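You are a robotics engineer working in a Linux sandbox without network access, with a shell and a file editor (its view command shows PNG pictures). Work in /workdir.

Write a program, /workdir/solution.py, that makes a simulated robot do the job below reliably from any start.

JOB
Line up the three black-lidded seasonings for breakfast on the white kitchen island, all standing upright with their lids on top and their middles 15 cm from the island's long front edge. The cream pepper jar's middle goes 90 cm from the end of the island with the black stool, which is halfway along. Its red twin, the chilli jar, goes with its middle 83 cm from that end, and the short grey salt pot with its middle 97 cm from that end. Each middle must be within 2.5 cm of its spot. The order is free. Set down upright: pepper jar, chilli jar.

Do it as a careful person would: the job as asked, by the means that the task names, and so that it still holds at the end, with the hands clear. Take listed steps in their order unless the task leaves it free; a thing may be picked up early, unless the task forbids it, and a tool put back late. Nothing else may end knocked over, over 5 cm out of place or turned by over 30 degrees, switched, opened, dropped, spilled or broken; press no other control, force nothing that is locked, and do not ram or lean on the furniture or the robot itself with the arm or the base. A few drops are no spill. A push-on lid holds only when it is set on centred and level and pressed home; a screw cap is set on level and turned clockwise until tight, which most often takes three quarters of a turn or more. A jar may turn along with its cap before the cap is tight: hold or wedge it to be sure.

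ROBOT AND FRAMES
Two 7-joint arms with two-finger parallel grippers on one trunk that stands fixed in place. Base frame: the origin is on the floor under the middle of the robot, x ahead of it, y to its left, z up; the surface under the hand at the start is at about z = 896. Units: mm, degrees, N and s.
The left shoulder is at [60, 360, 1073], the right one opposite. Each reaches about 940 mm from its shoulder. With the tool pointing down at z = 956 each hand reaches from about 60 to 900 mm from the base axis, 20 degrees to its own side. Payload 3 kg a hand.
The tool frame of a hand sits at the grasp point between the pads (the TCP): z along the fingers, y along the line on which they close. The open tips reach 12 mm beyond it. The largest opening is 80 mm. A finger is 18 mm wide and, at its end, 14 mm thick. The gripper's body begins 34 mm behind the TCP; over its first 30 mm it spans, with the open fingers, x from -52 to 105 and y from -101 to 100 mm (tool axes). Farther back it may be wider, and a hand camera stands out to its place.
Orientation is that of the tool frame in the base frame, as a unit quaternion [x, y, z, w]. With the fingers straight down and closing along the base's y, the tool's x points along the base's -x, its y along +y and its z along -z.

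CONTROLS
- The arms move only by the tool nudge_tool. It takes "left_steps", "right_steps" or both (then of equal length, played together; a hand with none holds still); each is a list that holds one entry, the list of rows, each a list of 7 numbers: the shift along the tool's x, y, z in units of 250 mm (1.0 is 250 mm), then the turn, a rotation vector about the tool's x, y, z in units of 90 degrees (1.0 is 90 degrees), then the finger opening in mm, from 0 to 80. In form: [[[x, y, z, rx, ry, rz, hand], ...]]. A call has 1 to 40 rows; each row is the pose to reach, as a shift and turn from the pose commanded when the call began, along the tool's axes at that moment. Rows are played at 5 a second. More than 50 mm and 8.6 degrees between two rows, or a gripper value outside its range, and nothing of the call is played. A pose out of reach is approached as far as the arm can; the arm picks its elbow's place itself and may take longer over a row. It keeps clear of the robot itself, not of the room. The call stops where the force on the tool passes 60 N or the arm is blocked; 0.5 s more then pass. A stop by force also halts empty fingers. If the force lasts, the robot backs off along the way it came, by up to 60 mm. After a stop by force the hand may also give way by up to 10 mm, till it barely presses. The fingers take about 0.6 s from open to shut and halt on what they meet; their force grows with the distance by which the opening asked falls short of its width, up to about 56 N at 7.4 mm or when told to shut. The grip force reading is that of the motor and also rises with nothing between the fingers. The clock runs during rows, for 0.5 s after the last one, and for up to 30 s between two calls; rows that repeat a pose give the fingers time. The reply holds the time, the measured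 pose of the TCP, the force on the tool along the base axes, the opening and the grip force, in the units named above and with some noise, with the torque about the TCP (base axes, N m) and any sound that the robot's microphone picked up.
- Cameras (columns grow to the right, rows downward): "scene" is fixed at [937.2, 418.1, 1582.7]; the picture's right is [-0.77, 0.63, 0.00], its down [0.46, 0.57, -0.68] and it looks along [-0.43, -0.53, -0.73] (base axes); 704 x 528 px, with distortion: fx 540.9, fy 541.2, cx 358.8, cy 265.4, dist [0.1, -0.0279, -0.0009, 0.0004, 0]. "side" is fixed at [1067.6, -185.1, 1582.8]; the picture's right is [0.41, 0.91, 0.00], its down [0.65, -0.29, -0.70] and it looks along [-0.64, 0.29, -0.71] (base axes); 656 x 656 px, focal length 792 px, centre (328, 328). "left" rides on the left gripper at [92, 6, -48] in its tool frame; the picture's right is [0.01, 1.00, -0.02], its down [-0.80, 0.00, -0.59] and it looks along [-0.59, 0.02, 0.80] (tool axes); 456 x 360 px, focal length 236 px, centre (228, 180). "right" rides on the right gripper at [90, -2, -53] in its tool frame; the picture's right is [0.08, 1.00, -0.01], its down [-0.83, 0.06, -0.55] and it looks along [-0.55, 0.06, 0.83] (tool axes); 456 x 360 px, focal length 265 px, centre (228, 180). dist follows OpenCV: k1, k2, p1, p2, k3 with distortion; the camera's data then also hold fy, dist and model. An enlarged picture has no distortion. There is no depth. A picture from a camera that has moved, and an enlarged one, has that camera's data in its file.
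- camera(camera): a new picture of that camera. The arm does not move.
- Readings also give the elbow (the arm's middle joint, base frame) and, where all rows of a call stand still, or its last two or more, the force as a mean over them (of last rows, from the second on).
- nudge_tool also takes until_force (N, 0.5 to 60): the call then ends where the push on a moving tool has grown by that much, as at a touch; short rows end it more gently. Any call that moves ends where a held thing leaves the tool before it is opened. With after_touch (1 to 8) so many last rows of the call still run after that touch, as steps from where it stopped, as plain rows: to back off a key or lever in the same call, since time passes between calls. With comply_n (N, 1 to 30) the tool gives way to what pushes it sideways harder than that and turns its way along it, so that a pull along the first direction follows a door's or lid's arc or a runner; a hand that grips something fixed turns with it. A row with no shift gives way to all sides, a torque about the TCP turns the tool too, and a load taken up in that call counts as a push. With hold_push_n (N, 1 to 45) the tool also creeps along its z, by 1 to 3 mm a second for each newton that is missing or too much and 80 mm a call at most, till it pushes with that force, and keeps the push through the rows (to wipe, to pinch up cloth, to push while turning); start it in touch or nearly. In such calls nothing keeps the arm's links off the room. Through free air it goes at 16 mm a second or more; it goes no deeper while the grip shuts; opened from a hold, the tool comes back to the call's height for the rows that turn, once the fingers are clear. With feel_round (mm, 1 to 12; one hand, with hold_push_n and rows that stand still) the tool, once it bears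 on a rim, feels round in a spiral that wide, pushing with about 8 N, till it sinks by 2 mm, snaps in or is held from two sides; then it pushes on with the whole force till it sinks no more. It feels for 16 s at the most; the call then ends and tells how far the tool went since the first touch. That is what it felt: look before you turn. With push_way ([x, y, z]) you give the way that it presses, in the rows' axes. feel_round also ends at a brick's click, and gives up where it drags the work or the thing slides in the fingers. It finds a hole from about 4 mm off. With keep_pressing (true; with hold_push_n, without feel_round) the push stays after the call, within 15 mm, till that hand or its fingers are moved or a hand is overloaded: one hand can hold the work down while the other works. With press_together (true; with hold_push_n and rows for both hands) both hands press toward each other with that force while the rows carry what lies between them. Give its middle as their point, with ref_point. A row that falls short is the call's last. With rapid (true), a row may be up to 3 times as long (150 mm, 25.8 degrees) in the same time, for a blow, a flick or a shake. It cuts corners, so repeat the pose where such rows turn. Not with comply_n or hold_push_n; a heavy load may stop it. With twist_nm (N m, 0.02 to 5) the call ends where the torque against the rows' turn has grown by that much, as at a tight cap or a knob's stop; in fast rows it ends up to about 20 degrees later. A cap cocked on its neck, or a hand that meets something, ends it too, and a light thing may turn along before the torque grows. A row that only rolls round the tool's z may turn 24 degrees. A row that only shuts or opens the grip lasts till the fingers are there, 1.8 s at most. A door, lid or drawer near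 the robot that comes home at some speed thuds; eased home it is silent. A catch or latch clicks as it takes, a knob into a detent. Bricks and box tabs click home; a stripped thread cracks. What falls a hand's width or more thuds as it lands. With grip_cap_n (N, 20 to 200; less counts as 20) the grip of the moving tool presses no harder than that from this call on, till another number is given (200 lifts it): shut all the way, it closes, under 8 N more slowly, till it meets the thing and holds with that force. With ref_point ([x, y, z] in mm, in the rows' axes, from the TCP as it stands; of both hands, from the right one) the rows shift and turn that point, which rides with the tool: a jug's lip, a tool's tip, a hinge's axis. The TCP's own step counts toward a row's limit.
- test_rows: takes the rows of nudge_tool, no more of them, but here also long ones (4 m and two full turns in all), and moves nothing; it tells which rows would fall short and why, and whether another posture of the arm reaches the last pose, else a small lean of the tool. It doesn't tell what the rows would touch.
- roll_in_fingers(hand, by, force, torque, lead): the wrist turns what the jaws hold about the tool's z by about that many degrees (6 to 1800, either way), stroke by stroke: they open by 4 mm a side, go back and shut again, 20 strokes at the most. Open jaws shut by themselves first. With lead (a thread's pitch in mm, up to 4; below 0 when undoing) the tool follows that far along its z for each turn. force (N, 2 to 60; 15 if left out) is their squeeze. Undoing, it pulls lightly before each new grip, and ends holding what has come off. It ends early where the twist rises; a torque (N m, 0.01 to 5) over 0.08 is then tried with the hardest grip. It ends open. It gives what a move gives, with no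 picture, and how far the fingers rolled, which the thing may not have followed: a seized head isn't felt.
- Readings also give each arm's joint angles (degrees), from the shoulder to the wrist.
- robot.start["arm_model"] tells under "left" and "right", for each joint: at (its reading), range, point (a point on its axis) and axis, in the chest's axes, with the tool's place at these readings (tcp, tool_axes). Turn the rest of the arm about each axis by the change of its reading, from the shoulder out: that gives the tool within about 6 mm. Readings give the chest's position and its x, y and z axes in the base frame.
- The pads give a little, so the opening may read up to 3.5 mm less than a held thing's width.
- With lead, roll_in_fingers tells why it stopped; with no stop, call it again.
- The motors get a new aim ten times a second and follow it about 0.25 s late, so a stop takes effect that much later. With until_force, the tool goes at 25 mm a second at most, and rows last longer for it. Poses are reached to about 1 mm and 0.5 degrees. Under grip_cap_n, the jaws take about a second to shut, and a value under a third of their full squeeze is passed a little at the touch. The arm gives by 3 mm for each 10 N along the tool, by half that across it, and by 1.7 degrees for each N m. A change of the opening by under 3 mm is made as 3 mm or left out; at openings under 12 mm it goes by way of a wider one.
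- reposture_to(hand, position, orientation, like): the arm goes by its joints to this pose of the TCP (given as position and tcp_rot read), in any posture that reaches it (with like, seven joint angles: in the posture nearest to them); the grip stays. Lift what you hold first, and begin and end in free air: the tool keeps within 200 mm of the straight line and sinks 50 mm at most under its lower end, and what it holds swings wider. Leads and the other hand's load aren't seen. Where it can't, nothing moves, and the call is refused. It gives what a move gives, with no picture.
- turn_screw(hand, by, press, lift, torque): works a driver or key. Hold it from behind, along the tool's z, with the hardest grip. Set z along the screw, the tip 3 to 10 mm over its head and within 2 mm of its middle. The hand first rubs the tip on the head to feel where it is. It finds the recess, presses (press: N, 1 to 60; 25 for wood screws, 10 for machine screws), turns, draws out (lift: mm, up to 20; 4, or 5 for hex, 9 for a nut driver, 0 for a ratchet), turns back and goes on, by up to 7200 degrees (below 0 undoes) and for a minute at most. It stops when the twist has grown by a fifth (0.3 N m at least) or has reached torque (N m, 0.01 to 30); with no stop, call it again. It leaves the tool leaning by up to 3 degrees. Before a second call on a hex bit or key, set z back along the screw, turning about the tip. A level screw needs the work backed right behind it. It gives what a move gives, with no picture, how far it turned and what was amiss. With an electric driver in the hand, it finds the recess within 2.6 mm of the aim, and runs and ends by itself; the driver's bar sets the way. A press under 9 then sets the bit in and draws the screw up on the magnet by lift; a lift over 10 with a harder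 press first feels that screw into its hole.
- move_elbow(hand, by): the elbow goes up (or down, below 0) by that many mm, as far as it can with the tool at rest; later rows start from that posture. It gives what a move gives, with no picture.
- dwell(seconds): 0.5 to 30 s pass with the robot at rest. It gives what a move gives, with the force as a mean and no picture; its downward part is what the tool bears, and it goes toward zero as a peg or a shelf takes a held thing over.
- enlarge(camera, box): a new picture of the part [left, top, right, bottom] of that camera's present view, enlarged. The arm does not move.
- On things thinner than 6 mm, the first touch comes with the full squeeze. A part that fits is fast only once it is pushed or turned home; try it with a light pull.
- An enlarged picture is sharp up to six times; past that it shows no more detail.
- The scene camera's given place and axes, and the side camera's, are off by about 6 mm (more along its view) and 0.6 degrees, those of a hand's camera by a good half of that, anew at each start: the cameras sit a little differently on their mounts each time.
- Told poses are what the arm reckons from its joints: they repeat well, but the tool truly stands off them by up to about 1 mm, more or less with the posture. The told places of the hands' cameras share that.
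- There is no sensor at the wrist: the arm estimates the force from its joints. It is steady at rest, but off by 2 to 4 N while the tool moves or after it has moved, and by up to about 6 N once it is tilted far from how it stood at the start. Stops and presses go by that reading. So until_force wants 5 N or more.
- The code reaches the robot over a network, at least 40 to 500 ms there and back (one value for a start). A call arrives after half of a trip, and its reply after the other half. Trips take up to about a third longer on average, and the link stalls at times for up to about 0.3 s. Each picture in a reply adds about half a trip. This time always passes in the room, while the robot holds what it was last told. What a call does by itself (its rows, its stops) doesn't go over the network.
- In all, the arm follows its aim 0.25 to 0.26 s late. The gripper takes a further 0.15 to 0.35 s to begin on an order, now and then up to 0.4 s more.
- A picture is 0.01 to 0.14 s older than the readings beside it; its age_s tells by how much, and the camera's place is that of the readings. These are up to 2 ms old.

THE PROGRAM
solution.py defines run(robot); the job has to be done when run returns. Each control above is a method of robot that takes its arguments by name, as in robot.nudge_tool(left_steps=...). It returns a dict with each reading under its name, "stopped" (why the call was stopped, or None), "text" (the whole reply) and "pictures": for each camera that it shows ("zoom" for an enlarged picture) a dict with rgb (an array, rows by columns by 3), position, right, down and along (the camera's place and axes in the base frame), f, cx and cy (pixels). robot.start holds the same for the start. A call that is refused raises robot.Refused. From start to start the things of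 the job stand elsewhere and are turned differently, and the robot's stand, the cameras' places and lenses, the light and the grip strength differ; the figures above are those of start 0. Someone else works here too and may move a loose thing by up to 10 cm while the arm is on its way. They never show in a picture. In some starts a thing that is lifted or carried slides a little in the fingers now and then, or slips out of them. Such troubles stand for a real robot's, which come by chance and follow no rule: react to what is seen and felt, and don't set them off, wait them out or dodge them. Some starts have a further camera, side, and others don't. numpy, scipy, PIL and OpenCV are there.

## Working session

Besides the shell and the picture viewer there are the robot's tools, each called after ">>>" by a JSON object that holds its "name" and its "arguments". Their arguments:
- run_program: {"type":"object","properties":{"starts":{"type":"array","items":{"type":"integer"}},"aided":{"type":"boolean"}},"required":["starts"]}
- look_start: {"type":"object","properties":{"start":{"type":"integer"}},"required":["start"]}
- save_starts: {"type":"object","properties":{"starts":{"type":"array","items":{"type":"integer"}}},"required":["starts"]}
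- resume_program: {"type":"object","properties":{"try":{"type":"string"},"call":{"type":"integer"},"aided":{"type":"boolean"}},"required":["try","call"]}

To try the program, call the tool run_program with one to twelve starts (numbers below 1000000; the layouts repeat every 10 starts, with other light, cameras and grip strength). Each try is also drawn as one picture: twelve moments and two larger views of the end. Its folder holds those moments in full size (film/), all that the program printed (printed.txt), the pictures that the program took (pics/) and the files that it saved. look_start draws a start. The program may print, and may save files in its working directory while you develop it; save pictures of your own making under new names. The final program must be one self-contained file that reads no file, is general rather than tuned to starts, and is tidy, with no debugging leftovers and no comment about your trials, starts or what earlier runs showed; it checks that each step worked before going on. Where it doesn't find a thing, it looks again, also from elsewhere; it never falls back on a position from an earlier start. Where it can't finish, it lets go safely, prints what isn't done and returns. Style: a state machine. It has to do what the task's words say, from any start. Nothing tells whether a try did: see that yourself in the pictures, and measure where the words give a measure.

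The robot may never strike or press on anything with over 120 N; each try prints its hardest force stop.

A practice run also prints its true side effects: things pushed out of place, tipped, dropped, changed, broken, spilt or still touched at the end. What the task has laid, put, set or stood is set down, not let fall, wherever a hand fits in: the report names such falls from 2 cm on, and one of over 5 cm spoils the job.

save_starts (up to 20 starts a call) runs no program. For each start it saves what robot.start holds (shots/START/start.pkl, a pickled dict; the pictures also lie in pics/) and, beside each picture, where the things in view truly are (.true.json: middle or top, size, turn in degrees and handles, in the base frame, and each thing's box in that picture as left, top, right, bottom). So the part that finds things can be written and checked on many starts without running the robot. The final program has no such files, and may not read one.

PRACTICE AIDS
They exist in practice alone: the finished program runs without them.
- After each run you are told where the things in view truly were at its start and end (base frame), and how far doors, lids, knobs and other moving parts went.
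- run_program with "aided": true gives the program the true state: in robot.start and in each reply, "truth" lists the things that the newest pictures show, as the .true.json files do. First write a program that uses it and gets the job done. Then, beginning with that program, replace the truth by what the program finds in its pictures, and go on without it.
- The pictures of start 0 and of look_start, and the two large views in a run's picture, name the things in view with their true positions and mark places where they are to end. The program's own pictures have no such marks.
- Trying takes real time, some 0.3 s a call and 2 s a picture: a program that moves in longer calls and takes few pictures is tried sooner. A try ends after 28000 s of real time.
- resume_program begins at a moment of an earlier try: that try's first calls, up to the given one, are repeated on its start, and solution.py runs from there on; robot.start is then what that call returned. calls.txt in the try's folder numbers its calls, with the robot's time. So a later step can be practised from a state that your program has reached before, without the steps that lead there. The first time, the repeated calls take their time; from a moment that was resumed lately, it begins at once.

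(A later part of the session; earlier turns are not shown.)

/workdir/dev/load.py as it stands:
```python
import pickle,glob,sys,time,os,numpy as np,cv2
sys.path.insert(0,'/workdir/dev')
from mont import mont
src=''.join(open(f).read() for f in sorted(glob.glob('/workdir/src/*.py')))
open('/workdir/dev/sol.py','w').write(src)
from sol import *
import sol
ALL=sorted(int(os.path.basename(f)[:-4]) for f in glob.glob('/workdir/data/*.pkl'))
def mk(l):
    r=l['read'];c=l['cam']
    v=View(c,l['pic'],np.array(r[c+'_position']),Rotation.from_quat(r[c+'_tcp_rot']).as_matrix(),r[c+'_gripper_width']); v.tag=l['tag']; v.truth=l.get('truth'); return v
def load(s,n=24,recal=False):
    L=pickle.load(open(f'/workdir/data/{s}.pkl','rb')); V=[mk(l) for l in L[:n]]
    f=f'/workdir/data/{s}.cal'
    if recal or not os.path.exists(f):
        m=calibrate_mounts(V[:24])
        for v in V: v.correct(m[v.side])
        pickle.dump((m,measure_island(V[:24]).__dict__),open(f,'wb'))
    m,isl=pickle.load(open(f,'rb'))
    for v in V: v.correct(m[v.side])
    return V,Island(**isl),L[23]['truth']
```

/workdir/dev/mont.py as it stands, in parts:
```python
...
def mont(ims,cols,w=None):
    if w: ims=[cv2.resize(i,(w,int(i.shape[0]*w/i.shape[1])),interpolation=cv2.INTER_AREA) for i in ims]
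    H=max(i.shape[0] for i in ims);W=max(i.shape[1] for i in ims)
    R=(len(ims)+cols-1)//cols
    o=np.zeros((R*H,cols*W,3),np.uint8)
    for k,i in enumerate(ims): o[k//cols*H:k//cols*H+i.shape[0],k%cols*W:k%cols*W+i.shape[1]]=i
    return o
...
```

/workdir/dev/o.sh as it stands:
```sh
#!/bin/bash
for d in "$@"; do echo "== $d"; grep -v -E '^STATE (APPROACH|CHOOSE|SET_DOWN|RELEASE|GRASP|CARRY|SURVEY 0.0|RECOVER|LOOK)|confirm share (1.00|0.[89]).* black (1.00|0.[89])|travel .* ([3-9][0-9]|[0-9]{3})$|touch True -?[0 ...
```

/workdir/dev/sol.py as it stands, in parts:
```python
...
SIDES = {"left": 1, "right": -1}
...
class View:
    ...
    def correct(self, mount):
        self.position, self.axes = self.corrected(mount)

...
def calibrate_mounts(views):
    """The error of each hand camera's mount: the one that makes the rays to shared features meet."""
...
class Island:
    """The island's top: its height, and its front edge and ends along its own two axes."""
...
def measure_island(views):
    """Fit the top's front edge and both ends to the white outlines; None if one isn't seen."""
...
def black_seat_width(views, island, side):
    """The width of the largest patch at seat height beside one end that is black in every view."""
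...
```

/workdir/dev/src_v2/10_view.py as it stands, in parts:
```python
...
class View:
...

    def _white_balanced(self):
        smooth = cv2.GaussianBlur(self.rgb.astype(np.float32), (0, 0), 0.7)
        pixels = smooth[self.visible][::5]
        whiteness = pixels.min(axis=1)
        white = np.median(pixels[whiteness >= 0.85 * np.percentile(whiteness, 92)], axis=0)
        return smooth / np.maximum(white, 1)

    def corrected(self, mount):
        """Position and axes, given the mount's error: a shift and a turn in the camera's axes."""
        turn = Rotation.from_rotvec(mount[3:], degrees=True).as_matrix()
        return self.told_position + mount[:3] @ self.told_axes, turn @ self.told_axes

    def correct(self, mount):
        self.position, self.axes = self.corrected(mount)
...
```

```bash
cd /workdir && ls runs/011_start55 runs/011_start55/pics | head -20; dev/o.sh 011_start55 011_start57 | head -40; dev/o.sh 011_start59 | head -90
```

```text
runs/011_start55:
calls.txt
film
film.png
log.pkl
out.txt
pics
printed.txt
solution.py

runs/011_start55/pics:
000_left.json
000_left.png
000_right.json
000_right.png
000_scene.json
000_scene.png
000_side.json
000_side.png
005_left.json
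== 011_start55
The island's edges or the stool were not found.
== 011_start57
   way chilli jar right 34.0 8 [94. -1. 41.]
   way chilli jar right 80.0 7 [94. -1. 41.]
   way chilli jar right 34.0 2 [ 94. -45.   0.]
   way chilli jar right 80.0 2 [ 94. -45.   0.]
   way chilli jar right 34.0 7 [94. -1. 65.]
   way chilli jar right 80.0 3 [94. -1. 65.]
   way chilli jar right 34.0 6 [ 94. -26.  53.]
   way chilli jar right 80.0 3 [ 94. -24.  53.]
   way chilli jar right 34.0 2 [94. -1. 98.]
   way chilli jar right 80.0 3 [94. -1. 98.]
   way chilli jar right 34.0 4 [ 97.  -1. 107.]
   way chilli jar right 80.0 3 [ 97.  -1. 107.]
   way chilli jar right 34.0 8 [ 94. -18.  31.]
   way chilli jar right 80.0 6 [ 94. -18.  31.]
   way chilli jar right 34.0 7 [ 94. -56. 113.]
   way chilli jar right 80.0 9 [ 94. -54. 113.]
   way chilli jar right 34.0 2 [ 94. -14.  80.]
   way chilli jar right 80.0 2 [ 94. -14.  80.]
   PRE right [ 656 -436  986   30   50    0] [ 675 -242  931   77  -40    0]
   call 52 ['stopped in row 6 (right hand): the held thing left the tool; the commanded pose is now the measured one']
PRE fail stopped in row 6 (right hand): the held thing left the tool; the commanded pose is now the measured one
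   PRE right [ 656 -437  986   50   50    0] [ 661 -131  931  108  -40    0]
   confirm share 0.76 black 1.00 1.0 [ -5.6 -13.8   0. ]
   change area right 699
   call 81 ['stopped in row 5 (right hand): the held thing left the tool; the commanded pose is now the measured one']
PRE fail stopped in row 5 (right hand): the held thing left the tool; the commanded pose is now the measured one
   travel right 60 0 24
   PRE right [ 672 -407  986  -30   50    0] [ 654 -522  931  -68  -40    0]
   TRUTH moved chilli jar [673.0, -407.0, 988.0] [653.0, -515.0, 990.0] 15 held call 110
   TRUTH moved chilli jar [653.0, -516.0, 990.0] [643.0, -494.0, 964.0] 89 held call 113
   PRE right [ 644 -492  931  111    0    0] [659 -95 931  32   0   0]
   call 130 ['stopped in row 6 (right hand): the held thing left the tool; the commanded pose is now the measured one']
PRE fail stopped in row 6 (right hand): the held thing left the tool; the commanded pose is now the measured one
Not found: chilli jar
== 011_start59
   way pepper jar right 34.0 4 [108. -20.   0.]
   way pepper jar right 80.0 4 [108. -15.   0.]
   PRE right [ 635 -113  982  100  -70    0] [ 623 -127  926  136   20    0]
   call 54 ['stopped in row 8 (right hand): the held thing left the tool; the commanded pose is now the measured one']
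PRE fail stopped in row 8 (right hand): the held thing left the tool; the commanded pose is now the measured one
   PRE left [ 626 -127  982 -140  -70    0] [ 672  115  926 -119   20    0]
   TRUTH moved white pepper jar [656.0, 23.0, 983.0] [667.0, 106.0, 985.0] 22 held call 88
   TRUTH moved white pepper jar [667.0, 106.0, 985.0] [657.0, 87.0, 957.0] 88 held call 91
   PRE left [ 672  116  926 -118    0    0] [696 134 926 -46   0   0]
   TRUTH moved white pepper jar [655.0, 86.0, 958.0] [720.0, 109.0, 955.0] 86 held call 110
   touch True 3.9
   touch True 3.1
=== PRELUDE OVER pepper jar [719 109 926] 132
MODE 1
STATE SURVEY 179.0
   plan pepper jar left [742  86 926 -46   0] [623 113 926   0   0] 21.0
   confirm share 0.74 black 1.00 1.0 [-1.   0.3  0. ]
   way pepper jar left 34.0 3 [132.  -1.  20.]
   way pepper jar right 34.0 4 [137.  -1.  20.]
   way pepper jar right 34.0 6 [132.   0.  21.]
   call 193 ['stopped in row 4 (right hand): the held thing left the tool; the commanded pose is now the measured one']
CARRY was interrupted: stopped in row 4 (right hand): the held thing left the tool; the commanded pose is now the measured on
   change area left 298
   way pepper jar left 34.0 3 [136.  -1.  21.]
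   way pepper jar right 34.0 4 [140.  -1.  21.]
   way pepper jar right 34.0 6 [136.   0.  22.]
   call 219 ['stopped in row 6 (right hand): the held thing left the tool; the commanded pose is now the measured one']
CARRY was interrupted: stopped in row 6 (right hand): the held thing left the tool; the commanded pose is now the measured on
   change area left 548
   way pepper jar left 34.0 3 [134.  -1.  21.]
   way pepper jar right 34.0 4 [139.  -1.  21.]
   way pepper jar right 34.0 6 [134.   0.  22.]
   way pepper jar right 34.0 5 [22. -1. 22.]
   way pepper jar right 34.0 6 [22. -1. 22.]
   way pepper jar right 34.0 7 [22. -1. 94.]
   plan pepper jar right [558 113 926   0  40] [ 589 -246  982   60  -50] 24.4
   confirm share 0.62 black 1.00 1.0 [-8.4 -0.5  0. ]
   call 273 ['stopped in row 8 (right hand): the held thing left the tool; the commanded pose is now the measured one']
CARRY was interrupted: stopped in row 8 (right hand): the held thing left the tool; the commanded pose is now the measured on
   TRUTH moved white pepper jar [588.0, 111.0, 925.0] [588.0, 110.0, 954.0] 86 held call 299
   call 302 ['stopped in row 11 (right hand): the held thing left the tool; the commanded pose is now the measured one']
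   TRUTH moved white pepper jar [588.0, 110.0, 954.0] [607.0, 30.0, 924.0] 90 held call 302
CARRY was interrupted: stopped in row 11 (right hand): the held thing left the tool; the commanded pose is now the measured o
   touch True 3.7
   way pepper jar right 34.0 9 [119.  -1.  21.]
   way pepper jar right 34.0 7 [113.  -1.  21.]
   way pepper jar right 34.0 9 [119.  -1.  94.]
   plan pepper jar right [561 233 926   0  40] [ 589 -246  982   60  -50] 24.3
   call 355 ['stopped in row 10 (right hand): the held thing left the tool; the commanded pose is now the measured one']
CARRY was interrupted: stopped in row 10 (right hand): the held thing left the tool; the commanded pose is now the measured o
   TRUTH moved white pepper jar [639.0, 151.0, 924.0] [564.0, 106.0, 925.0] 90  call 378
   confirm share 0.00 black 0.00 0.0 [0. 0. 0.]
GRASP was interrupted: the pepper jar or something near it is not as last seen
   change area left 3656
Something on the worktop seems to have been moved.
STATE SURVEY 751.0
Not found: pepper jar
STATE SURVEY 792.2
Not found: pepper jar
STATE SURVEY 845.0
Not found: pepper jar
STATE SURVEY 896.3
   way pepper jar right 34.0 6 [17.  6. 69.]
   way pepper jar right 34.0 6 [17.  6. 65.]
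   way pepper jar right 34.0 6 [17.  6. 60.]
   way pepper jar right 34.0 5 [ 17.   6. 126.]
   way pepper jar left 34.0 7 [17.  0. 61.]
   way pepper jar left 34.0 9 [17.  0. 65.]
   way pepper jar left 34.0 11 [17.  0. 60.]
   way pepper jar left 34.0 8 [17.  6. 30.]
   way pepper jar left 34.0 9 [17.  0. 35.]
   way pepper jar left 34.0 8 [17.  6. 46.]
   way pepper jar right 34.0 7 [ 17.   6. 110.]
   way pepper jar right 34.0 5 [ 17.   8. 110.]
   way pepper jar right 34.0 8 [ 17.   6. 110.]
   way pepper jar right 34.0 5 [ 17.   6. 127.]
   way pepper jar right 34.0 5 [ 17.   6. 128.]
   way pepper jar right 34.0 6 [ 17.   6. 126.]
   way pepper jar left 34.0 4 [17. 10. 47.]
   plan pepper jar left [470  53 926  29  10] [ 589 -214  926  -90   10] 24.5
GRASP was interrupted: the fingers did not shut on the pepper jar
   way pepper jar right 34.0 6 [17.  6. 69.]
   way pepper jar right 34.0 6 [17.  6. 65.]
   way pepper jar right 34.0 6 [17.  6. 60.]
   way pepper jar right 34.0 5 [ 17.   6. 126.]
   way pepper jar right 34.0 7 [ 17.   6. 110.]
   way pepper jar right 34.0 6 [ 17.   8. 110.]
   way pepper jar right 34.0 8 [ 17.   6. 110.]
   way pepper jar left 34.0 9 [17.  0. 59.]
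```

```bash
cd /workdir && dev/o.sh 011_start51 | head -120; cat dev/mont.py
```

```text
== 011_start51
   PRE right [ 676 -196  970   40   50    0] [ 685 -302  916   79  -40    0]
   confirm share 0.74 black 1.00 1.0 [-1.3 -2.   0. ]
   TRUTH moved chilli jar [677.0, -196.0, 973.0] [684.0, -311.0, 975.0] 15 held call 55
   TRUTH moved chilli jar [684.0, -311.0, 975.0] [680.0, -334.0, 949.0] 90 held call 58
   confirm share 0.74 black 1.00 1.0 [-0.5 -0.5  0. ]
   PRE right [ 686 -303  916   79  -20    0] [ 682 -192  916  137  -20    0]
   confirm share 0.76 black 1.00 1.0 [-0.   0.7  0. ]
   confirm share 0.65 black 0.69 0.69 [-0.4  0.1  0. ]
PRE fail the chilli jar or something near it is not as last seen
Not found: chilli jar
   PRE right [ 685 -302  916  -76   10    0] [ 701 -268  916  -23   10    0]
   TRUTH moved chilli jar [680.0, -334.0, 917.0] [685.0, -340.0, 916.0] 90  call 212
   call 216 ['stopped in row 9 (right hand): the held thing left the tool; the commanded pose is now the measured one']
PRE fail stopped in row 9 (right hand): the held thing left the tool; the commanded pose is now the measured one
   change area right 1314
Something on the worktop seems to have been moved.
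   PRE right [ 705 -275  916  129  -10    0] [ 687 -370  916  -21  -10    0]
   confirm share 0.62 black 0.69 0.76 [1.4 0.4 0. ]
PRE fail the chilli jar or something near it is not as last seen
   change area right 1394
Something on the worktop seems to have been moved.
   PRE right [ 725 -299  916  128    0    0] [ 716 -217  916   53    0    0]
   confirm share 0.56 black 0.38 0.34 [ 1.  -0.2  0. ]
PRE fail the chilli jar or something near it is not as last seen
   change area right 1384
Something on the worktop seems to have been moved.
   PRE right [ 725 -299  916  -50    0    0] [ 633 -162  916   81    0    0]
PRE fail the chilli jar or something near it is not as last seen
   change area right 1306
Something on the worktop seems to have been moved.
   PRE right [ 724 -300  916  -52    0    0] [627 110 916 137   0   0]
PRE fail the chilli jar or something near it is not as last seen
   PRE right [ 705 -275  916  -26    0    0] [ 670 -271  916   40    0    0]
PRE fail the chilli jar or something near it is not as last seen
   PRE right [ 705 -275  916  -76   10    0] [728  56 916 -22  10   0]
PRE fail the chilli jar or something near it is not as last seen
   PRE right [ 705 -275  916  128  -30    0] [638  54 916 213 -30   0]
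PRE fail the chilli jar or something near it is not as last seen
   PRE right [ 725 -299  916  -51    0    0] [ 696 -173  916   10    0    0]
PRE fail the chilli jar or something near it is not as last seen
=== PRELUDE OVER chilli jar [ 724 -300  916] 127
MODE 2
STATE SURVEY 670.9
   change area right 1360
Something on the worktop seems to have been moved.
STATE SURVEY 686.9
   confirm share 0.59 black 0.38 0.38 [ 0.6 -0.1  0. ]
GRASP was interrupted: the chilli jar or something near it is not as last seen
   change area right 1309
Something on the worktop seems to have been moved.
STATE SURVEY 806.5
   test right hand would fall short: row 11, 12, 13, 14, 15, 16, 17 (row 11: joint 1 at its end (1 is at the shoulder); short
   way chilli jar right 34.0 3 [36. -1. 70.]
   way chilli jar right 34.0 4 [ 36.  -1. 134.]
   way chilli jar right 34.0 7 [36. -1. 68.]
   plan chilli jar right [ 699 -230  916   89  -40] [ 627 -141  970   60   50] 23.0
   test right hand would fall short: row 6 (row 6: joint 1 at its end (1 is at the shoulder); short by 4.0 mm and 0.0 degrees
   confirm share 0.62 black 0.52 0.52 [-0.2 -0.9  0. ]
GRASP was interrupted: the chilli jar or something near it is not as last seen
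Not found: chilli jar
STATE SURVEY 1050.2
   confirm share 0.56 black 0.38 0.38 [-0.1 -0.2  0. ]
GRASP was interrupted: the chilli jar or something near it is not as last seen
Not found: chilli jar
STATE SURVEY 1166.0
Not found: chilli jar
STATE SURVEY 1211.3
Not found: chilli jar
STATE SURVEY 1265.3
Not found: chilli jar
   test left hand would fall short: row 11, 12, 13, 14, 15, 16, 17 (row 11: joint 1 at its end (1 is at the shoulder); short 
   test left hand would fall short: row 10, 11, 12, 13, 14, 15, 16 (row 10: joint 1 at its end (1 is at the shoulder); short 
CARRY was interrupted: a hand fell short
STATE TURN_BACK 1368.9
CARRY was interrupted: a hand fell short
STATE TURN_BACK 1413.0
CARRY was interrupted: a hand fell short
STATE TURN_BACK 1456.9
   call 828 ['stopped in row 6 (left hand): the held thing left the tool; the commanded pose is now the measured one']
CARRY was interrupted: stopped in row 6 (left hand): the held thing left the tool; the commanded pose is now the measured one
Not found: chilli jar
   change area right 1570
Something on the worktop seems to have been moved.
STATE SURVEY 1513.5
STATE GIVE_UP 1513.5
NOT DONE: the salt pot stands 446 mm from its spot.
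NOT DONE: the chilli jar or its spot was not found.
NOT DONE: the pepper jar stands 407 mm from its spot.
import pickle,cv2,numpy as np
def mont(ims,cols,w=None):
    if w: ims=[cv2.resize(i,(w,int(i.shape[0]*w/i.shape[1])),interpolation=cv2.INTER_AREA) for i in ims]
    H=max(i.shape[0] for i in ims);W=max(i.shape[1] for i in ims)
    R=(len(ims)+cols-1)//cols
    o=np.zeros((R*H,cols*W,3),np.uint8)
    for k,i in enumerate(ims): o[k//cols*H:k//cols*H+i.shape[0],k%cols*W:k%cols*W+i.shape[1]]=i
    return o
if __name__=='__main__':
  for cam in ['scene','side','left','right']:
    ims=[]
    for s in range(12):
        d=pickle.load(open(f'shots/{s}/start.pkl','rb'))
        if cam in d['pictures']:
            i=d['pictures'][cam]['rgb'][...,::-1].copy(); cv2.putText(i,str(s),(10,30),0,1,(0,0,255),2); ims.append(i)
    cv2.imwrite(f'view/m_{cam}.png',mont(ims,4,480))
```

```bash
cd /workdir/dev && cat > t14.py <<'E'
from load import *
for d in sys.argv[1:]:
    L=pickle.load(open(f'/workdir/runs/{d}/log.pkl','rb')); V=[mk(l) for l in L[:24]]
    m=calibrate_mounts(V)
    for v in V: v.correct(m[v.side])
    I=measure_island(V); print(d,I)
    if I: print([black_seat_width(V,I,s) for s in SIDES])
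    cv2.imwrite('/workdir/view/a.png',mont([v.rgb[...,::-1] for v in V],6,300))
E
python3 t14.py 011_start55
```

```text
011_start55 Island(z=np.float64(895.797413947919), turn=np.float64(5.855241653477792), front=np.float64(593.0642218118118), ends={'left': np.float64(944.821049717049), 'right': np.float64(-856.7614936400498)})
[np.float64(20.0), 0.0]
```

View /workdir/view/a.png

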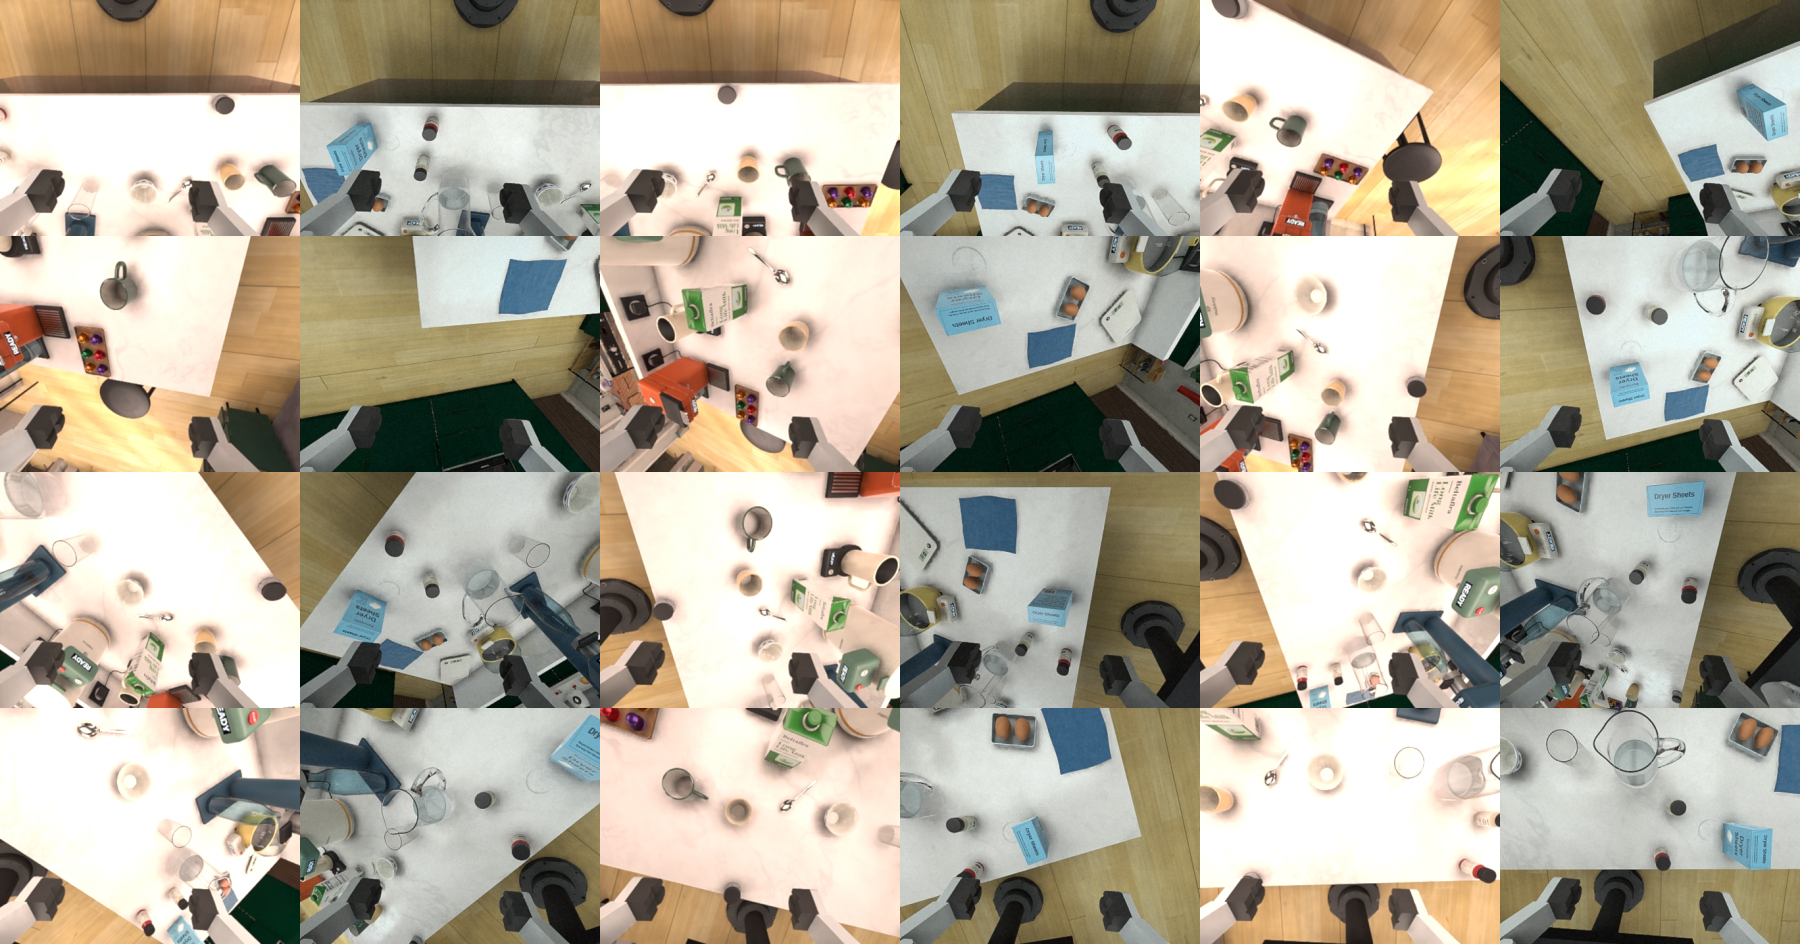

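>>> {"name": "save_starts", "arguments": {"starts": [100,101,102,103,104,105,106,107,108,109,110,111,112,113,114,115,116,117,118,119]}}

```text
shots/100: start.pkl, pics/000_scene.true.json, pics/000_right.true.json, pics/000_left.true.json, pics/000_side.true.json
shots/101: start.pkl, pics/000_scene.true.json, pics/000_right.true.json, pics/000_left.true.json, pics/000_side.true.json
shots/102: start.pkl, pics/000_scene.true.json, pics/000_right.true.json, pics/000_left.true.json, pics/000_side.true.json
shots/103: start.pkl, pics/000_scene.true.json, pics/000_right.true.json, pics/000_left.true.json, pics/000_side.true.json
shots/104: start.pkl, pics/000_scene.true.json, pics/000_right.true.json, pics/000_left.true.json, pics/000_side.true.json
shots/105: start.pkl, pics/000_scene.true.json, pics/000_right.true.json, pics/000_left.true.json, pics/000_side.true.json
shots/106: start.pkl, pics/000_scene.true.json, pics/000_right.true.json, pics/000_left.true.json, pics/000_side.true.json
shots/107: start.pkl, pics/000_scene.true.json, pics/000_right.true.json, pics/000_left.true.json, pics/000_side.true.json
shots/108: start.pkl, pics/000_scene.true.json, pics/000_right.true.json, pics/000_left.true.json, pics/000_side.true.json
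shots/109: start.pkl, pics/000_scene.true.json, pics/000_right.true.json, pics/000_left.true.json, pics/000_side.true.json
shots/110: start.pkl, pics/000_scene.true.json, pics/000_right.true.json, pics/000_left.true.json, pics/000_side.true.json
shots/111: start.pkl, pics/000_scene.true.json, pics/000_right.true.json, pics/000_left.true.json, pics/000_side.true.json
shots/112: start.pkl, pics/000_scene.true.json, pics/000_right.true.json, pics/000_left.true.json, pics/000_side.true.json
shots/113: start.pkl, pics/000_scene.true.json, pics/000_right.true.json, pics/000_left.true.json, pics/000_side.true.json
shots/114: start.pkl, pics/000_scene.true.json, pics/000_right.true.json, pics/000_left.true.json, pics/000_side.true.json
shots/115: start.pkl, pics/000_scene.true.json, pics/000_right.true.json, pics/000_left.true.json, pics/000_side.true.json
shots/116: start.pkl, pics/000_scene.true.json, pics/000_right.true.json, pics/000_left.true.json, pics/000_side.true.json
shots/117: start.pkl, pics/000_scene.true.json, pics/000_right.true.json, pics/000_left.true.json, pics/000_side.true.json
shots/118: start.pkl, pics/000_scene.true.json, pics/000_right.true.json, pics/000_left.true.json, pics/000_side.true.json
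shots/119: start.pkl, pics/000_scene.true.json, pics/000_right.true.json, pics/000_left.true.json, pics/000_side.true.json
```

>>> {"name": "save_starts", "arguments": {"starts": [120,121,122,123,124,125,126,127,128,129,130,131,132,133,134,135,136,137,138,139]}}

```text
shots/120: start.pkl, pics/000_scene.true.json, pics/000_right.true.json, pics/000_left.true.json, pics/000_side.true.json
shots/121: start.pkl, pics/000_scene.true.json, pics/000_right.true.json, pics/000_left.true.json, pics/000_side.true.json
shots/122: start.pkl, pics/000_scene.true.json, pics/000_right.true.json, pics/000_left.true.json, pics/000_side.true.json
shots/123: start.pkl, pics/000_scene.true.json, pics/000_right.true.json, pics/000_left.true.json, pics/000_side.true.json
shots/124: start.pkl, pics/000_scene.true.json, pics/000_right.true.json, pics/000_left.true.json, pics/000_side.true.json
shots/125: start.pkl, pics/000_scene.true.json, pics/000_right.true.json, pics/000_left.true.json, pics/000_side.true.json
shots/126: start.pkl, pics/000_scene.true.json, pics/000_right.true.json, pics/000_left.true.json, pics/000_side.true.json
shots/127: start.pkl, pics/000_scene.true.json, pics/000_right.true.json, pics/000_left.true.json, pics/000_side.true.json
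shots/128: start.pkl, pics/000_scene.true.json, pics/000_right.true.json, pics/000_left.true.json, pics/000_side.true.json
shots/129: start.pkl, pics/000_scene.true.json, pics/000_right.true.json, pics/000_left.true.json, pics/000_side.true.json
shots/130: start.pkl, pics/000_scene.true.json, pics/000_right.true.json, pics/000_left.true.json, pics/000_side.true.json
shots/131: start.pkl, pics/000_scene.true.json, pics/000_right.true.json, pics/000_left.true.json, pics/000_side.true.json
shots/132: start.pkl, pics/000_scene.true.json, pics/000_right.true.json, pics/000_left.true.json, pics/000_side.true.json
shots/133: start.pkl, pics/000_scene.true.json, pics/000_right.true.json, pics/000_left.true.json, pics/000_side.true.json
shots/134: start.pkl, pics/000_scene.true.json, pics/000_right.true.json, pics/000_left.true.json, pics/000_side.true.json
shots/135: start.pkl, pics/000_scene.true.json, pics/000_right.true.json, pics/000_left.true.json, pics/000_side.true.json
shots/136: start.pkl, pics/000_scene.true.json, pics/000_right.true.json, pics/000_left.true.json, pics/000_side.true.json
shots/137: start.pkl, pics/000_scene.true.json, pics/000_right.true.json, pics/000_left.true.json, pics/000_side.true.json
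shots/138: start.pkl, pics/000_scene.true.json, pics/000_right.true.json, pics/000_left.true.json, pics/000_side.true.json
shots/139: start.pkl, pics/000_scene.true.json, pics/000_right.true.json, pics/000_left.true.json, pics/000_side.true.json
```

>>> {"name": "save_starts", "arguments": {"starts": [140,141,142,143,144,145,146,147,148,149,150,151,152,153,154,155,156,157,158,159]}}

```text
shots/140: start.pkl, pics/000_scene.true.json, pics/000_right.true.json, pics/000_left.true.json, pics/000_side.true.json
shots/141: start.pkl, pics/000_scene.true.json, pics/000_right.true.json, pics/000_left.true.json, pics/000_side.true.json
shots/142: start.pkl, pics/000_scene.true.json, pics/000_right.true.json, pics/000_left.true.json, pics/000_side.true.json
shots/143: start.pkl, pics/000_scene.true.json, pics/000_right.true.json, pics/000_left.true.json, pics/000_side.true.json
shots/144: start.pkl, pics/000_scene.true.json, pics/000_right.true.json, pics/000_left.true.json, pics/000_side.true.json
shots/145: start.pkl, pics/000_scene.true.json, pics/000_right.true.json, pics/000_left.true.json, pics/000_side.true.json
shots/146: start.pkl, pics/000_scene.true.json, pics/000_right.true.json, pics/000_left.true.json, pics/000_side.true.json
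shots/147: start.pkl, pics/000_scene.true.json, pics/000_right.true.json, pics/000_left.true.json, pics/000_side.true.json
shots/148: start.pkl, pics/000_scene.true.json, pics/000_right.true.json, pics/000_left.true.json, pics/000_side.true.json
shots/149: start.pkl, pics/000_scene.true.json, pics/000_right.true.json, pics/000_left.true.json, pics/000_side.true.json
shots/150: start.pkl, pics/000_scene.true.json, pics/000_right.true.json, pics/000_left.true.json, pics/000_side.true.json
shots/151: start.pkl, pics/000_scene.true.json, pics/000_right.true.json, pics/000_left.true.json, pics/000_side.true.json
shots/152: start.pkl, pics/000_scene.true.json, pics/000_right.true.json, pics/000_left.true.json, pics/000_side.true.json
shots/153: start.pkl, pics/000_scene.true.json, pics/000_right.true.json, pics/000_left.true.json, pics/000_side.true.json
shots/154: start.pkl, pics/000_scene.true.json, pics/000_right.true.json, pics/000_left.true.json, pics/000_side.true.json
shots/155: start.pkl, pics/000_scene.true.json, pics/000_right.true.json, pics/000_left.true.json, pics/000_side.true.json
shots/156: start.pkl, pics/000_scene.true.json, pics/000_right.true.json, pics/000_left.true.json, pics/000_side.true.json
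shots/157: start.pkl, pics/000_scene.true.json, pics/000_right.true.json, pics/000_left.true.json, pics/000_side.true.json
shots/158: start.pkl, pics/000_scene.true.json, pics/000_right.true.json, pics/000_left.true.json, pics/000_side.true.json
shots/159: start.pkl, pics/000_scene.true.json, pics/000_right.true.json, pics/000_left.true.json, pics/000_side.true.json
```

>>> {"name": "save_starts", "arguments": {"starts": [160,161,162,163,164,165,166,167,168,169,170,171,172,173,174,175,176,177,178,179]}}

```text
shots/160: start.pkl, pics/000_scene.true.json, pics/000_right.true.json, pics/000_left.true.json, pics/000_side.true.json
shots/161: start.pkl, pics/000_scene.true.json, pics/000_right.true.json, pics/000_left.true.json, pics/000_side.true.json
shots/162: start.pkl, pics/000_scene.true.json, pics/000_right.true.json, pics/000_left.true.json, pics/000_side.true.json
shots/163: start.pkl, pics/000_scene.true.json, pics/000_right.true.json, pics/000_left.true.json, pics/000_side.true.json
shots/164: start.pkl, pics/000_scene.true.json, pics/000_right.true.json, pics/000_left.true.json, pics/000_side.true.json
shots/165: start.pkl, pics/000_scene.true.json, pics/000_right.true.json, pics/000_left.true.json, pics/000_side.true.json
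shots/166: start.pkl, pics/000_scene.true.json, pics/000_right.true.json, pics/000_left.true.json, pics/000_side.true.json
shots/167: start.pkl, pics/000_scene.true.json, pics/000_right.true.json, pics/000_left.true.json, pics/000_side.true.json
shots/168: start.pkl, pics/000_scene.true.json, pics/000_right.true.json, pics/000_left.true.json, pics/000_side.true.json
shots/169: start.pkl, pics/000_scene.true.json, pics/000_right.true.json, pics/000_left.true.json, pics/000_side.true.json
shots/170: start.pkl, pics/000_scene.true.json, pics/000_right.true.json, pics/000_left.true.json, pics/000_side.true.json
shots/171: start.pkl, pics/000_scene.true.json, pics/000_right.true.json, pics/000_left.true.json, pics/000_side.true.json
shots/172: start.pkl, pics/000_scene.true.json, pics/000_right.true.json, pics/000_left.true.json, pics/000_side.true.json
shots/173: start.pkl, pics/000_scene.true.json, pics/000_right.true.json, pics/000_left.true.json, pics/000_side.true.json
shots/174: start.pkl, pics/000_scene.true.json, pics/000_right.true.json, pics/000_left.true.json, pics/000_side.true.json
shots/175: start.pkl, pics/000_scene.true.json, pics/000_right.true.json, pics/000_left.true.json, pics/000_side.true.json
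shots/176: start.pkl, pics/000_scene.true.json, pics/000_right.true.json, pics/000_left.true.json, pics/000_side.true.json
shots/177: start.pkl, pics/000_scene.true.json, pics/000_right.true.json, pics/000_left.true.json, pics/000_side.true.json
shots/178: start.pkl, pics/000_scene.true.json, pics/000_right.true.json, pics/000_left.true.json, pics/000_side.true.json
shots/179: start.pkl, pics/000_scene.true.json, pics/000_right.true.json, pics/000_left.true.json, pics/000_side.true.json
```

>>> {"name": "save_starts", "arguments": {"starts": [180,181,182,183,184,185,186,187,188,189,190,191,192,193,194,195,196,197,198,199]}}

```text
shots/180: start.pkl, pics/000_scene.true.json, pics/000_right.true.json, pics/000_left.true.json, pics/000_side.true.json
shots/181: start.pkl, pics/000_scene.true.json, pics/000_right.true.json, pics/000_left.true.json, pics/000_side.true.json
shots/182: start.pkl, pics/000_scene.true.json, pics/000_right.true.json, pics/000_left.true.json, pics/000_side.true.json
shots/183: start.pkl, pics/000_scene.true.json, pics/000_right.true.json, pics/000_left.true.json, pics/000_side.true.json
shots/184: start.pkl, pics/000_scene.true.json, pics/000_right.true.json, pics/000_left.true.json, pics/000_side.true.json
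shots/185: start.pkl, pics/000_scene.true.json, pics/000_right.true.json, pics/000_left.true.json, pics/000_side.true.json
shots/186: start.pkl, pics/000_scene.true.json, pics/000_right.true.json, pics/000_left.true.json, pics/000_side.true.json
shots/187: start.pkl, pics/000_scene.true.json, pics/000_right.true.json, pics/000_left.true.json, pics/000_side.true.json
shots/188: start.pkl, pics/000_scene.true.json, pics/000_right.true.json, pics/000_left.true.json, pics/000_side.true.json
shots/189: start.pkl, pics/000_scene.true.json, pics/000_right.true.json, pics/000_left.true.json, pics/000_side.true.json
shots/190: start.pkl, pics/000_scene.true.json, pics/000_right.true.json, pics/000_left.true.json, pics/000_side.true.json
shots/191: start.pkl, pics/000_scene.true.json, pics/000_right.true.json, pics/000_left.true.json, pics/000_side.true.json
shots/192: start.pkl, pics/000_scene.true.json, pics/000_right.true.json, pics/000_left.true.json, pics/000_side.true.json
shots/193: start.pkl, pics/000_scene.true.json, pics/000_right.true.json, pics/000_left.true.json, pics/000_side.true.json
shots/194: start.pkl, pics/000_scene.true.json, pics/000_right.true.json, pics/000_left.true.json, pics/000_side.true.json
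shots/195: start.pkl, pics/000_scene.true.json, pics/000_right.true.json, pics/000_left.true.json, pics/000_side.true.json
shots/196: start.pkl, pics/000_scene.true.json, pics/000_right.true.json, pics/000_left.true.json, pics/000_side.true.json
shots/197: start.pkl, pics/000_scene.true.json, pics/000_right.true.json, pics/000_left.true.json, pics/000_side.true.json
shots/198: start.pkl, pics/000_scene.true.json, pics/000_right.true.json, pics/000_left.true.json, pics/000_side.true.json
shots/199: start.pkl, pics/000_scene.true.json, pics/000_right.true.json, pics/000_left.true.json, pics/000_side.true.json
```

```bash
cd /workdir/dev && cat > t15.py <<'E'
from load import *
rows=[]
for f in sorted(glob.glob('/workdir/shots/*/start.pkl'),key=lambda f:int(f.split('/')[-2])):
    s=int(f.split('/')[-2]); d=pickle.load(open(f,'rb'))
    for c in SIDES:
        v=mk(dict(read=d,cam=c,pic=d['pictures'][c],tag=0))
        px=v.rgb[v.visible].astype(float); w=px.min(1); W=np.median(px[w>=0.85*np.percentile(w,92)],0)
        g=v.colour.mean(2); det=cv2.GaussianBlur(g,(0,0),.6)-cv2.GaussianBlur(g,(0,0),2.5); plain=(v.value>.55)&(v.tint<.11)&v.visible
        g0=v.rgb.mean(2); e1=np.percentile(abs(cv2.Laplacian(cv2.GaussianBlur(g0,(0,0),.7),-1)),99.7)/np.percentile(abs(cv2.Laplacian(cv2.GaussianBlur(g0,(0,0),2),-1)),99.7)
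        rows.append((s,c,(px.max(1)>=254).mean(),(px.min(1)>=253).mean(),W.max(),1-W.min()/W.max(),np.median(abs(det[plain])),e1,v))
ims=[]
for k,n,sg in ((2,'clip any',-1),(3,'clip all',-1),(4,'dark',1),(5,'cast',-1),(6,'grain',-1),(7,'blur',1)):
    R=sorted(rows,key=lambda r:sg*r[k]); print(n,'median %.3f'%np.median([r[k] for r in rows]),[(r[0],r[1][0],round(float(r[k]),3)) for r in R[:9]])
    for r in R[:5]:
        i=r[-1].rgb[...,::-1].copy(); cv2.putText(i,f'{r[0]}{r[1][0]} {n}',(10,30),0,1,(255,0,0),2); ims.append(i)
print([(r[1],np.round(r[2:8],3)) for r in rows if r[0]==55], len(rows), np.mean([r[2]>.2 for r in rows]))
cv2.imwrite('/workdir/view/a.png',mont(ims,5,300))
E
python3 t15.py
```

```text
clip any median 0.000 [(107, 'r', 0.439), (154, 'r', 0.398), (122, 'l', 0.367), (154, 'l', 0.291), (198, 'r', 0.285), (1, 'l', 0.28), (166, 'r', 0.254), (160, 'r', 0.225), (134, 'l', 0.218)]
clip all median 0.000 [(107, 'r', 0.223), (1, 'l', 0.179), (160, 'r', 0.148), (154, 'l', 0.102), (138, 'l', 0.069), (154, 'r', 0.068), (175, 'r', 0.064), (166, 'r', 0.023), (157, 'l', 0.015)]
dark median 211.000 [(16, 'r', 149.0), (191, 'l', 160.0), (121, 'l', 163.0), (174, 'r', 165.0), (116, 'l', 166.0), (130, 'r', 167.0), (121, 'r', 168.0), (120, 'l', 170.0), (151, 'l', 171.0)]
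cast median 0.076 [(129, 'r', 0.23), (177, 'r', 0.225), (108, 'r', 0.223), (122, 'l', 0.22), (3, 'r', 0.191), (193, 'r', 0.18), (165, 'r', 0.177), (127, 'r', 0.175), (108, 'l', 0.175)]
grain median 0.003 [(137, 'l', 0.007), (17, 'l', 0.006), (16, 'r', 0.006), (177, 'l', 0.006), (180, 'r', 0.005), (192, 'r', 0.005), (104, 'l', 0.005), (3, 'l', 0.005), (127, 'l', 0.005)]
blur median 5.283 [(144, 'r', 3.034), (137, 'r', 3.075), (199, 'r', 3.14), (8, 'l', 3.251), (101, 'l', 3.4), (197, 'r', 3.439), (117, 'r', 3.452), (188, 'l', 3.457), (116, 'r', 3.559)]
[] 240 0.041666666666666664
```

View /workdir/view/a.png

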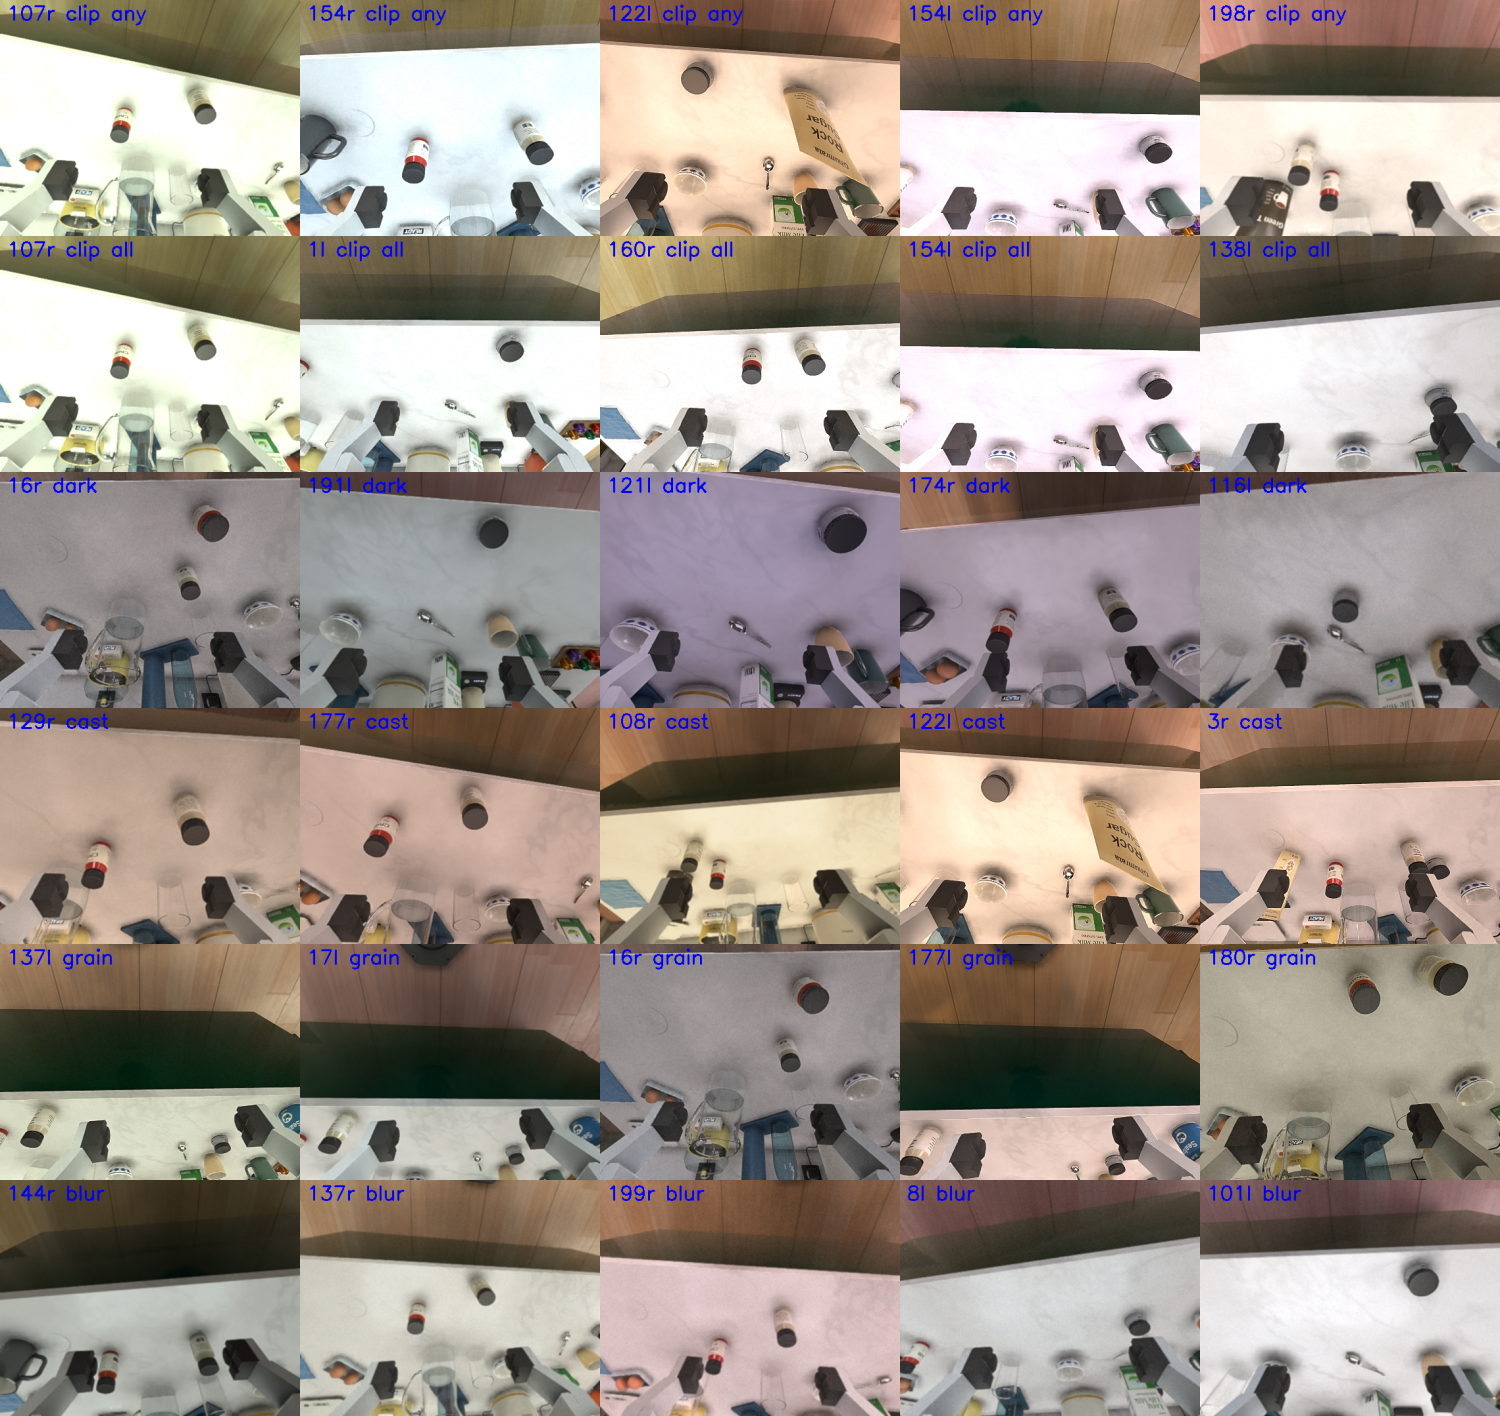

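```bash
cd /workdir && python3 - <<'E'
p='src/10_view.py'; s=open(p).read()
a=s.index('    def _white_balanced'); b=s.index('    def corrected')
s=s[:a]+'''    def _white_balanced(self):
        """The cast is taken from white that isn't overexposed, and overexposed channels are made up."""
        smooth = cv2.GaussianBlur(self.rgb.astype(np.float32), (0, 0), 0.7) + 1e-3
        overexposed, whiteness = smooth > 250, smooth.min(axis=2)
        usable = self.visible & ~overexposed.any(axis=2)
        bright = np.percentile(whiteness[self.visible], 92)
        level = np.median(whiteness[self.visible & (whiteness >= 0.85 * bright)])
        bright = min(bright, np.percentile(whiteness[usable], 99))
        cast = np.median(smooth[usable & (whiteness >= 0.85 * bright)], axis=0)
        colour = smooth / (cast * level / cast.min())
        return np.where(overexposed, colour.max(axis=2, keepdims=True), colour)

'''+s[b:]
open(p,'w').write(s)
E
cd dev; nproc; cat > cache.py <<'E'
from load import *
import multiprocessing as mp
def runs():
    seen={}
    for f in sorted(glob.glob('/workdir/runs/*/log.pkl')):
        d=f.split('/')[-2]
        if int(d[:3])>=5: seen[d.split('start')[1]]=d
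    return list(seen.values())
def survey(d,recal=False,full=False):
    L=pickle.load(open(f'/workdir/runs/{d}/log.pkl','rb')); V=[mk(l) for l in (L if full else L[:24])]
    f=f'/workdir/runs/{d}/cal.pkl'
    if recal or not os.path.exists(f):
        m=calibrate_mounts(V[:24])
        for v in V: v.correct(m[v.side])
        pickle.dump((m,measure_island(V[:24]).__dict__),open(f,'wb'))
    m,isl=pickle.load(open(f,'rb'))
    for v in V: v.correct(m[v.side])
    return V,Island(**isl),L
def pmap(f,xs):
    cv2.setNumThreads(1)
    with mp.Pool(os.cpu_count()) as p: return p.map(f,xs,1)
E
cat > t16.py <<'E'
from cache import *
import inspect
def f(d):
    V,I,L=survey(d); out=[]
    for val,th in ((0.45,0.05),(0.45,0.08),(0.55,0.08),(0.55,0.12)):
        exec(inspect.getsource(sol.black_seat_width).replace('0.05',str(th)).replace('0.45',str(val)).replace('black_seat_width','bb'),sol.__dict__)
        out.append([int(sol.bb(V,I,s)) for s in SIDES])
    return d,out
for r in pmap(f,runs()): print(*r)
E
time python3 t16.py
```

```text
2
005_start0 [[247, 0], [254, 0], [254, 0], [256, 28]]
005_start1 [[241, 0], [243, 0], [260, 0], [260, 0]]
005_start4 [[233, 0], [233, 0], [233, 0], [233, 40]]
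005_start6 [[250, 0], [260, 0], [260, 0], [260, 40]]
005_start7 [[244, 0], [256, 0], [256, 0], [256, 0]]
005_start9 [[240, 0], [240, 0], [260, 0], [260, 0]]
006_start12 [[184, 0], [188, 0], [223, 0], [228, 20]]
006_start13 [[197, 0], [197, 20], [228, 20], [240, 60]]
006_start15 [[215, 0], [215, 0], [215, 20], [220, 60]]
006_start18 [[215, 0], [216, 40], [216, 40], [216, 101]]
006_start2 [[180, 0], [180, 0], [180, 0], [180, 0]]
006_start3 [[241, 0], [244, 0], [244, 0], [252, 20]]
006_start5 [[170, 20], [178, 20], [178, 20], [184, 80]]
006_start8 [[164, 0], [164, 20], [170, 20], [178, 72]]
007_start20 [[200, 0], [205, 0], [205, 0], [212, 20]]
007_start24 [[215, 0], [223, 0], [240, 0], [243, 20]]
008_start21 [[197, 0], [203, 0], [260, 0], [260, 20]]
008_start22 [[181, 0], [184, 0], [188, 0], [188, 0]]
010_start23 [[203, 0], [203, 0], [208, 0], [215, 20]]
008_start25 [[160, 20], [160, 40], [205, 40], [205, 100]]
008_start26 [[260, 0], [260, 0], [260, 0], [260, 28]]
008_start27 [[160, 0], [160, 0], [205, 0], [205, 0]]
010_start28 [[180, 0], [180, 40], [184, 40], [184, 101]]
008_start29 [[172, 0], [196, 0], [243, 0], [244, 0]]
009_start30 [[203, 0], [203, 0], [203, 0], [205, 20]]
009_start36 [[180, 0], [181, 0], [223, 0], [233, 0]]
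010_start40 [[212, 0], [212, 0], [240, 0], [240, 20]]
010_start41 [[161, 0], [161, 0], [200, 0], [200, 20]]
010_start42 [[228, 0], [228, 0], [228, 0], [228, 0]]
010_start43 [[152, 0], [156, 0], [156, 0], [161, 40]]
010_start44 [[180, 0], [180, 0], [220, 0], [220, 40]]
010_start45 [[200, 20], [200, 28], [205, 28], [205, 82]]
010_start46 [[223, 0], [223, 0], [223, 0], [223, 20]]
010_start47 [[160, 0], [160, 0], [216, 0], [216, 0]]
010_start48 [[208, 0], [208, 20], [208, 20], [215, 72]]
010_start49 [[220, 0], [220, 0], [220, 0], [223, 0]]
011_start51 [[188, 0], [200, 0], [260, 0], [263, 0]]
011_start53 [[180, 0], [180, 20], [188, 20], [196, 60]]
011_start54 [[180, 0], [180, 0], [260, 0], [260, 20]]
011_start55 [[140, 0], [140, 20], [200, 20], [215, 72]]
011_start57 [[160, 0], [169, 0], [203, 0], [203, 20]]
011_start59 [[181, 0], [181, 0], [260, 0], [260, 0]]
real	1m34.239s
user	2m49.500s
sys	0m8.936s
```

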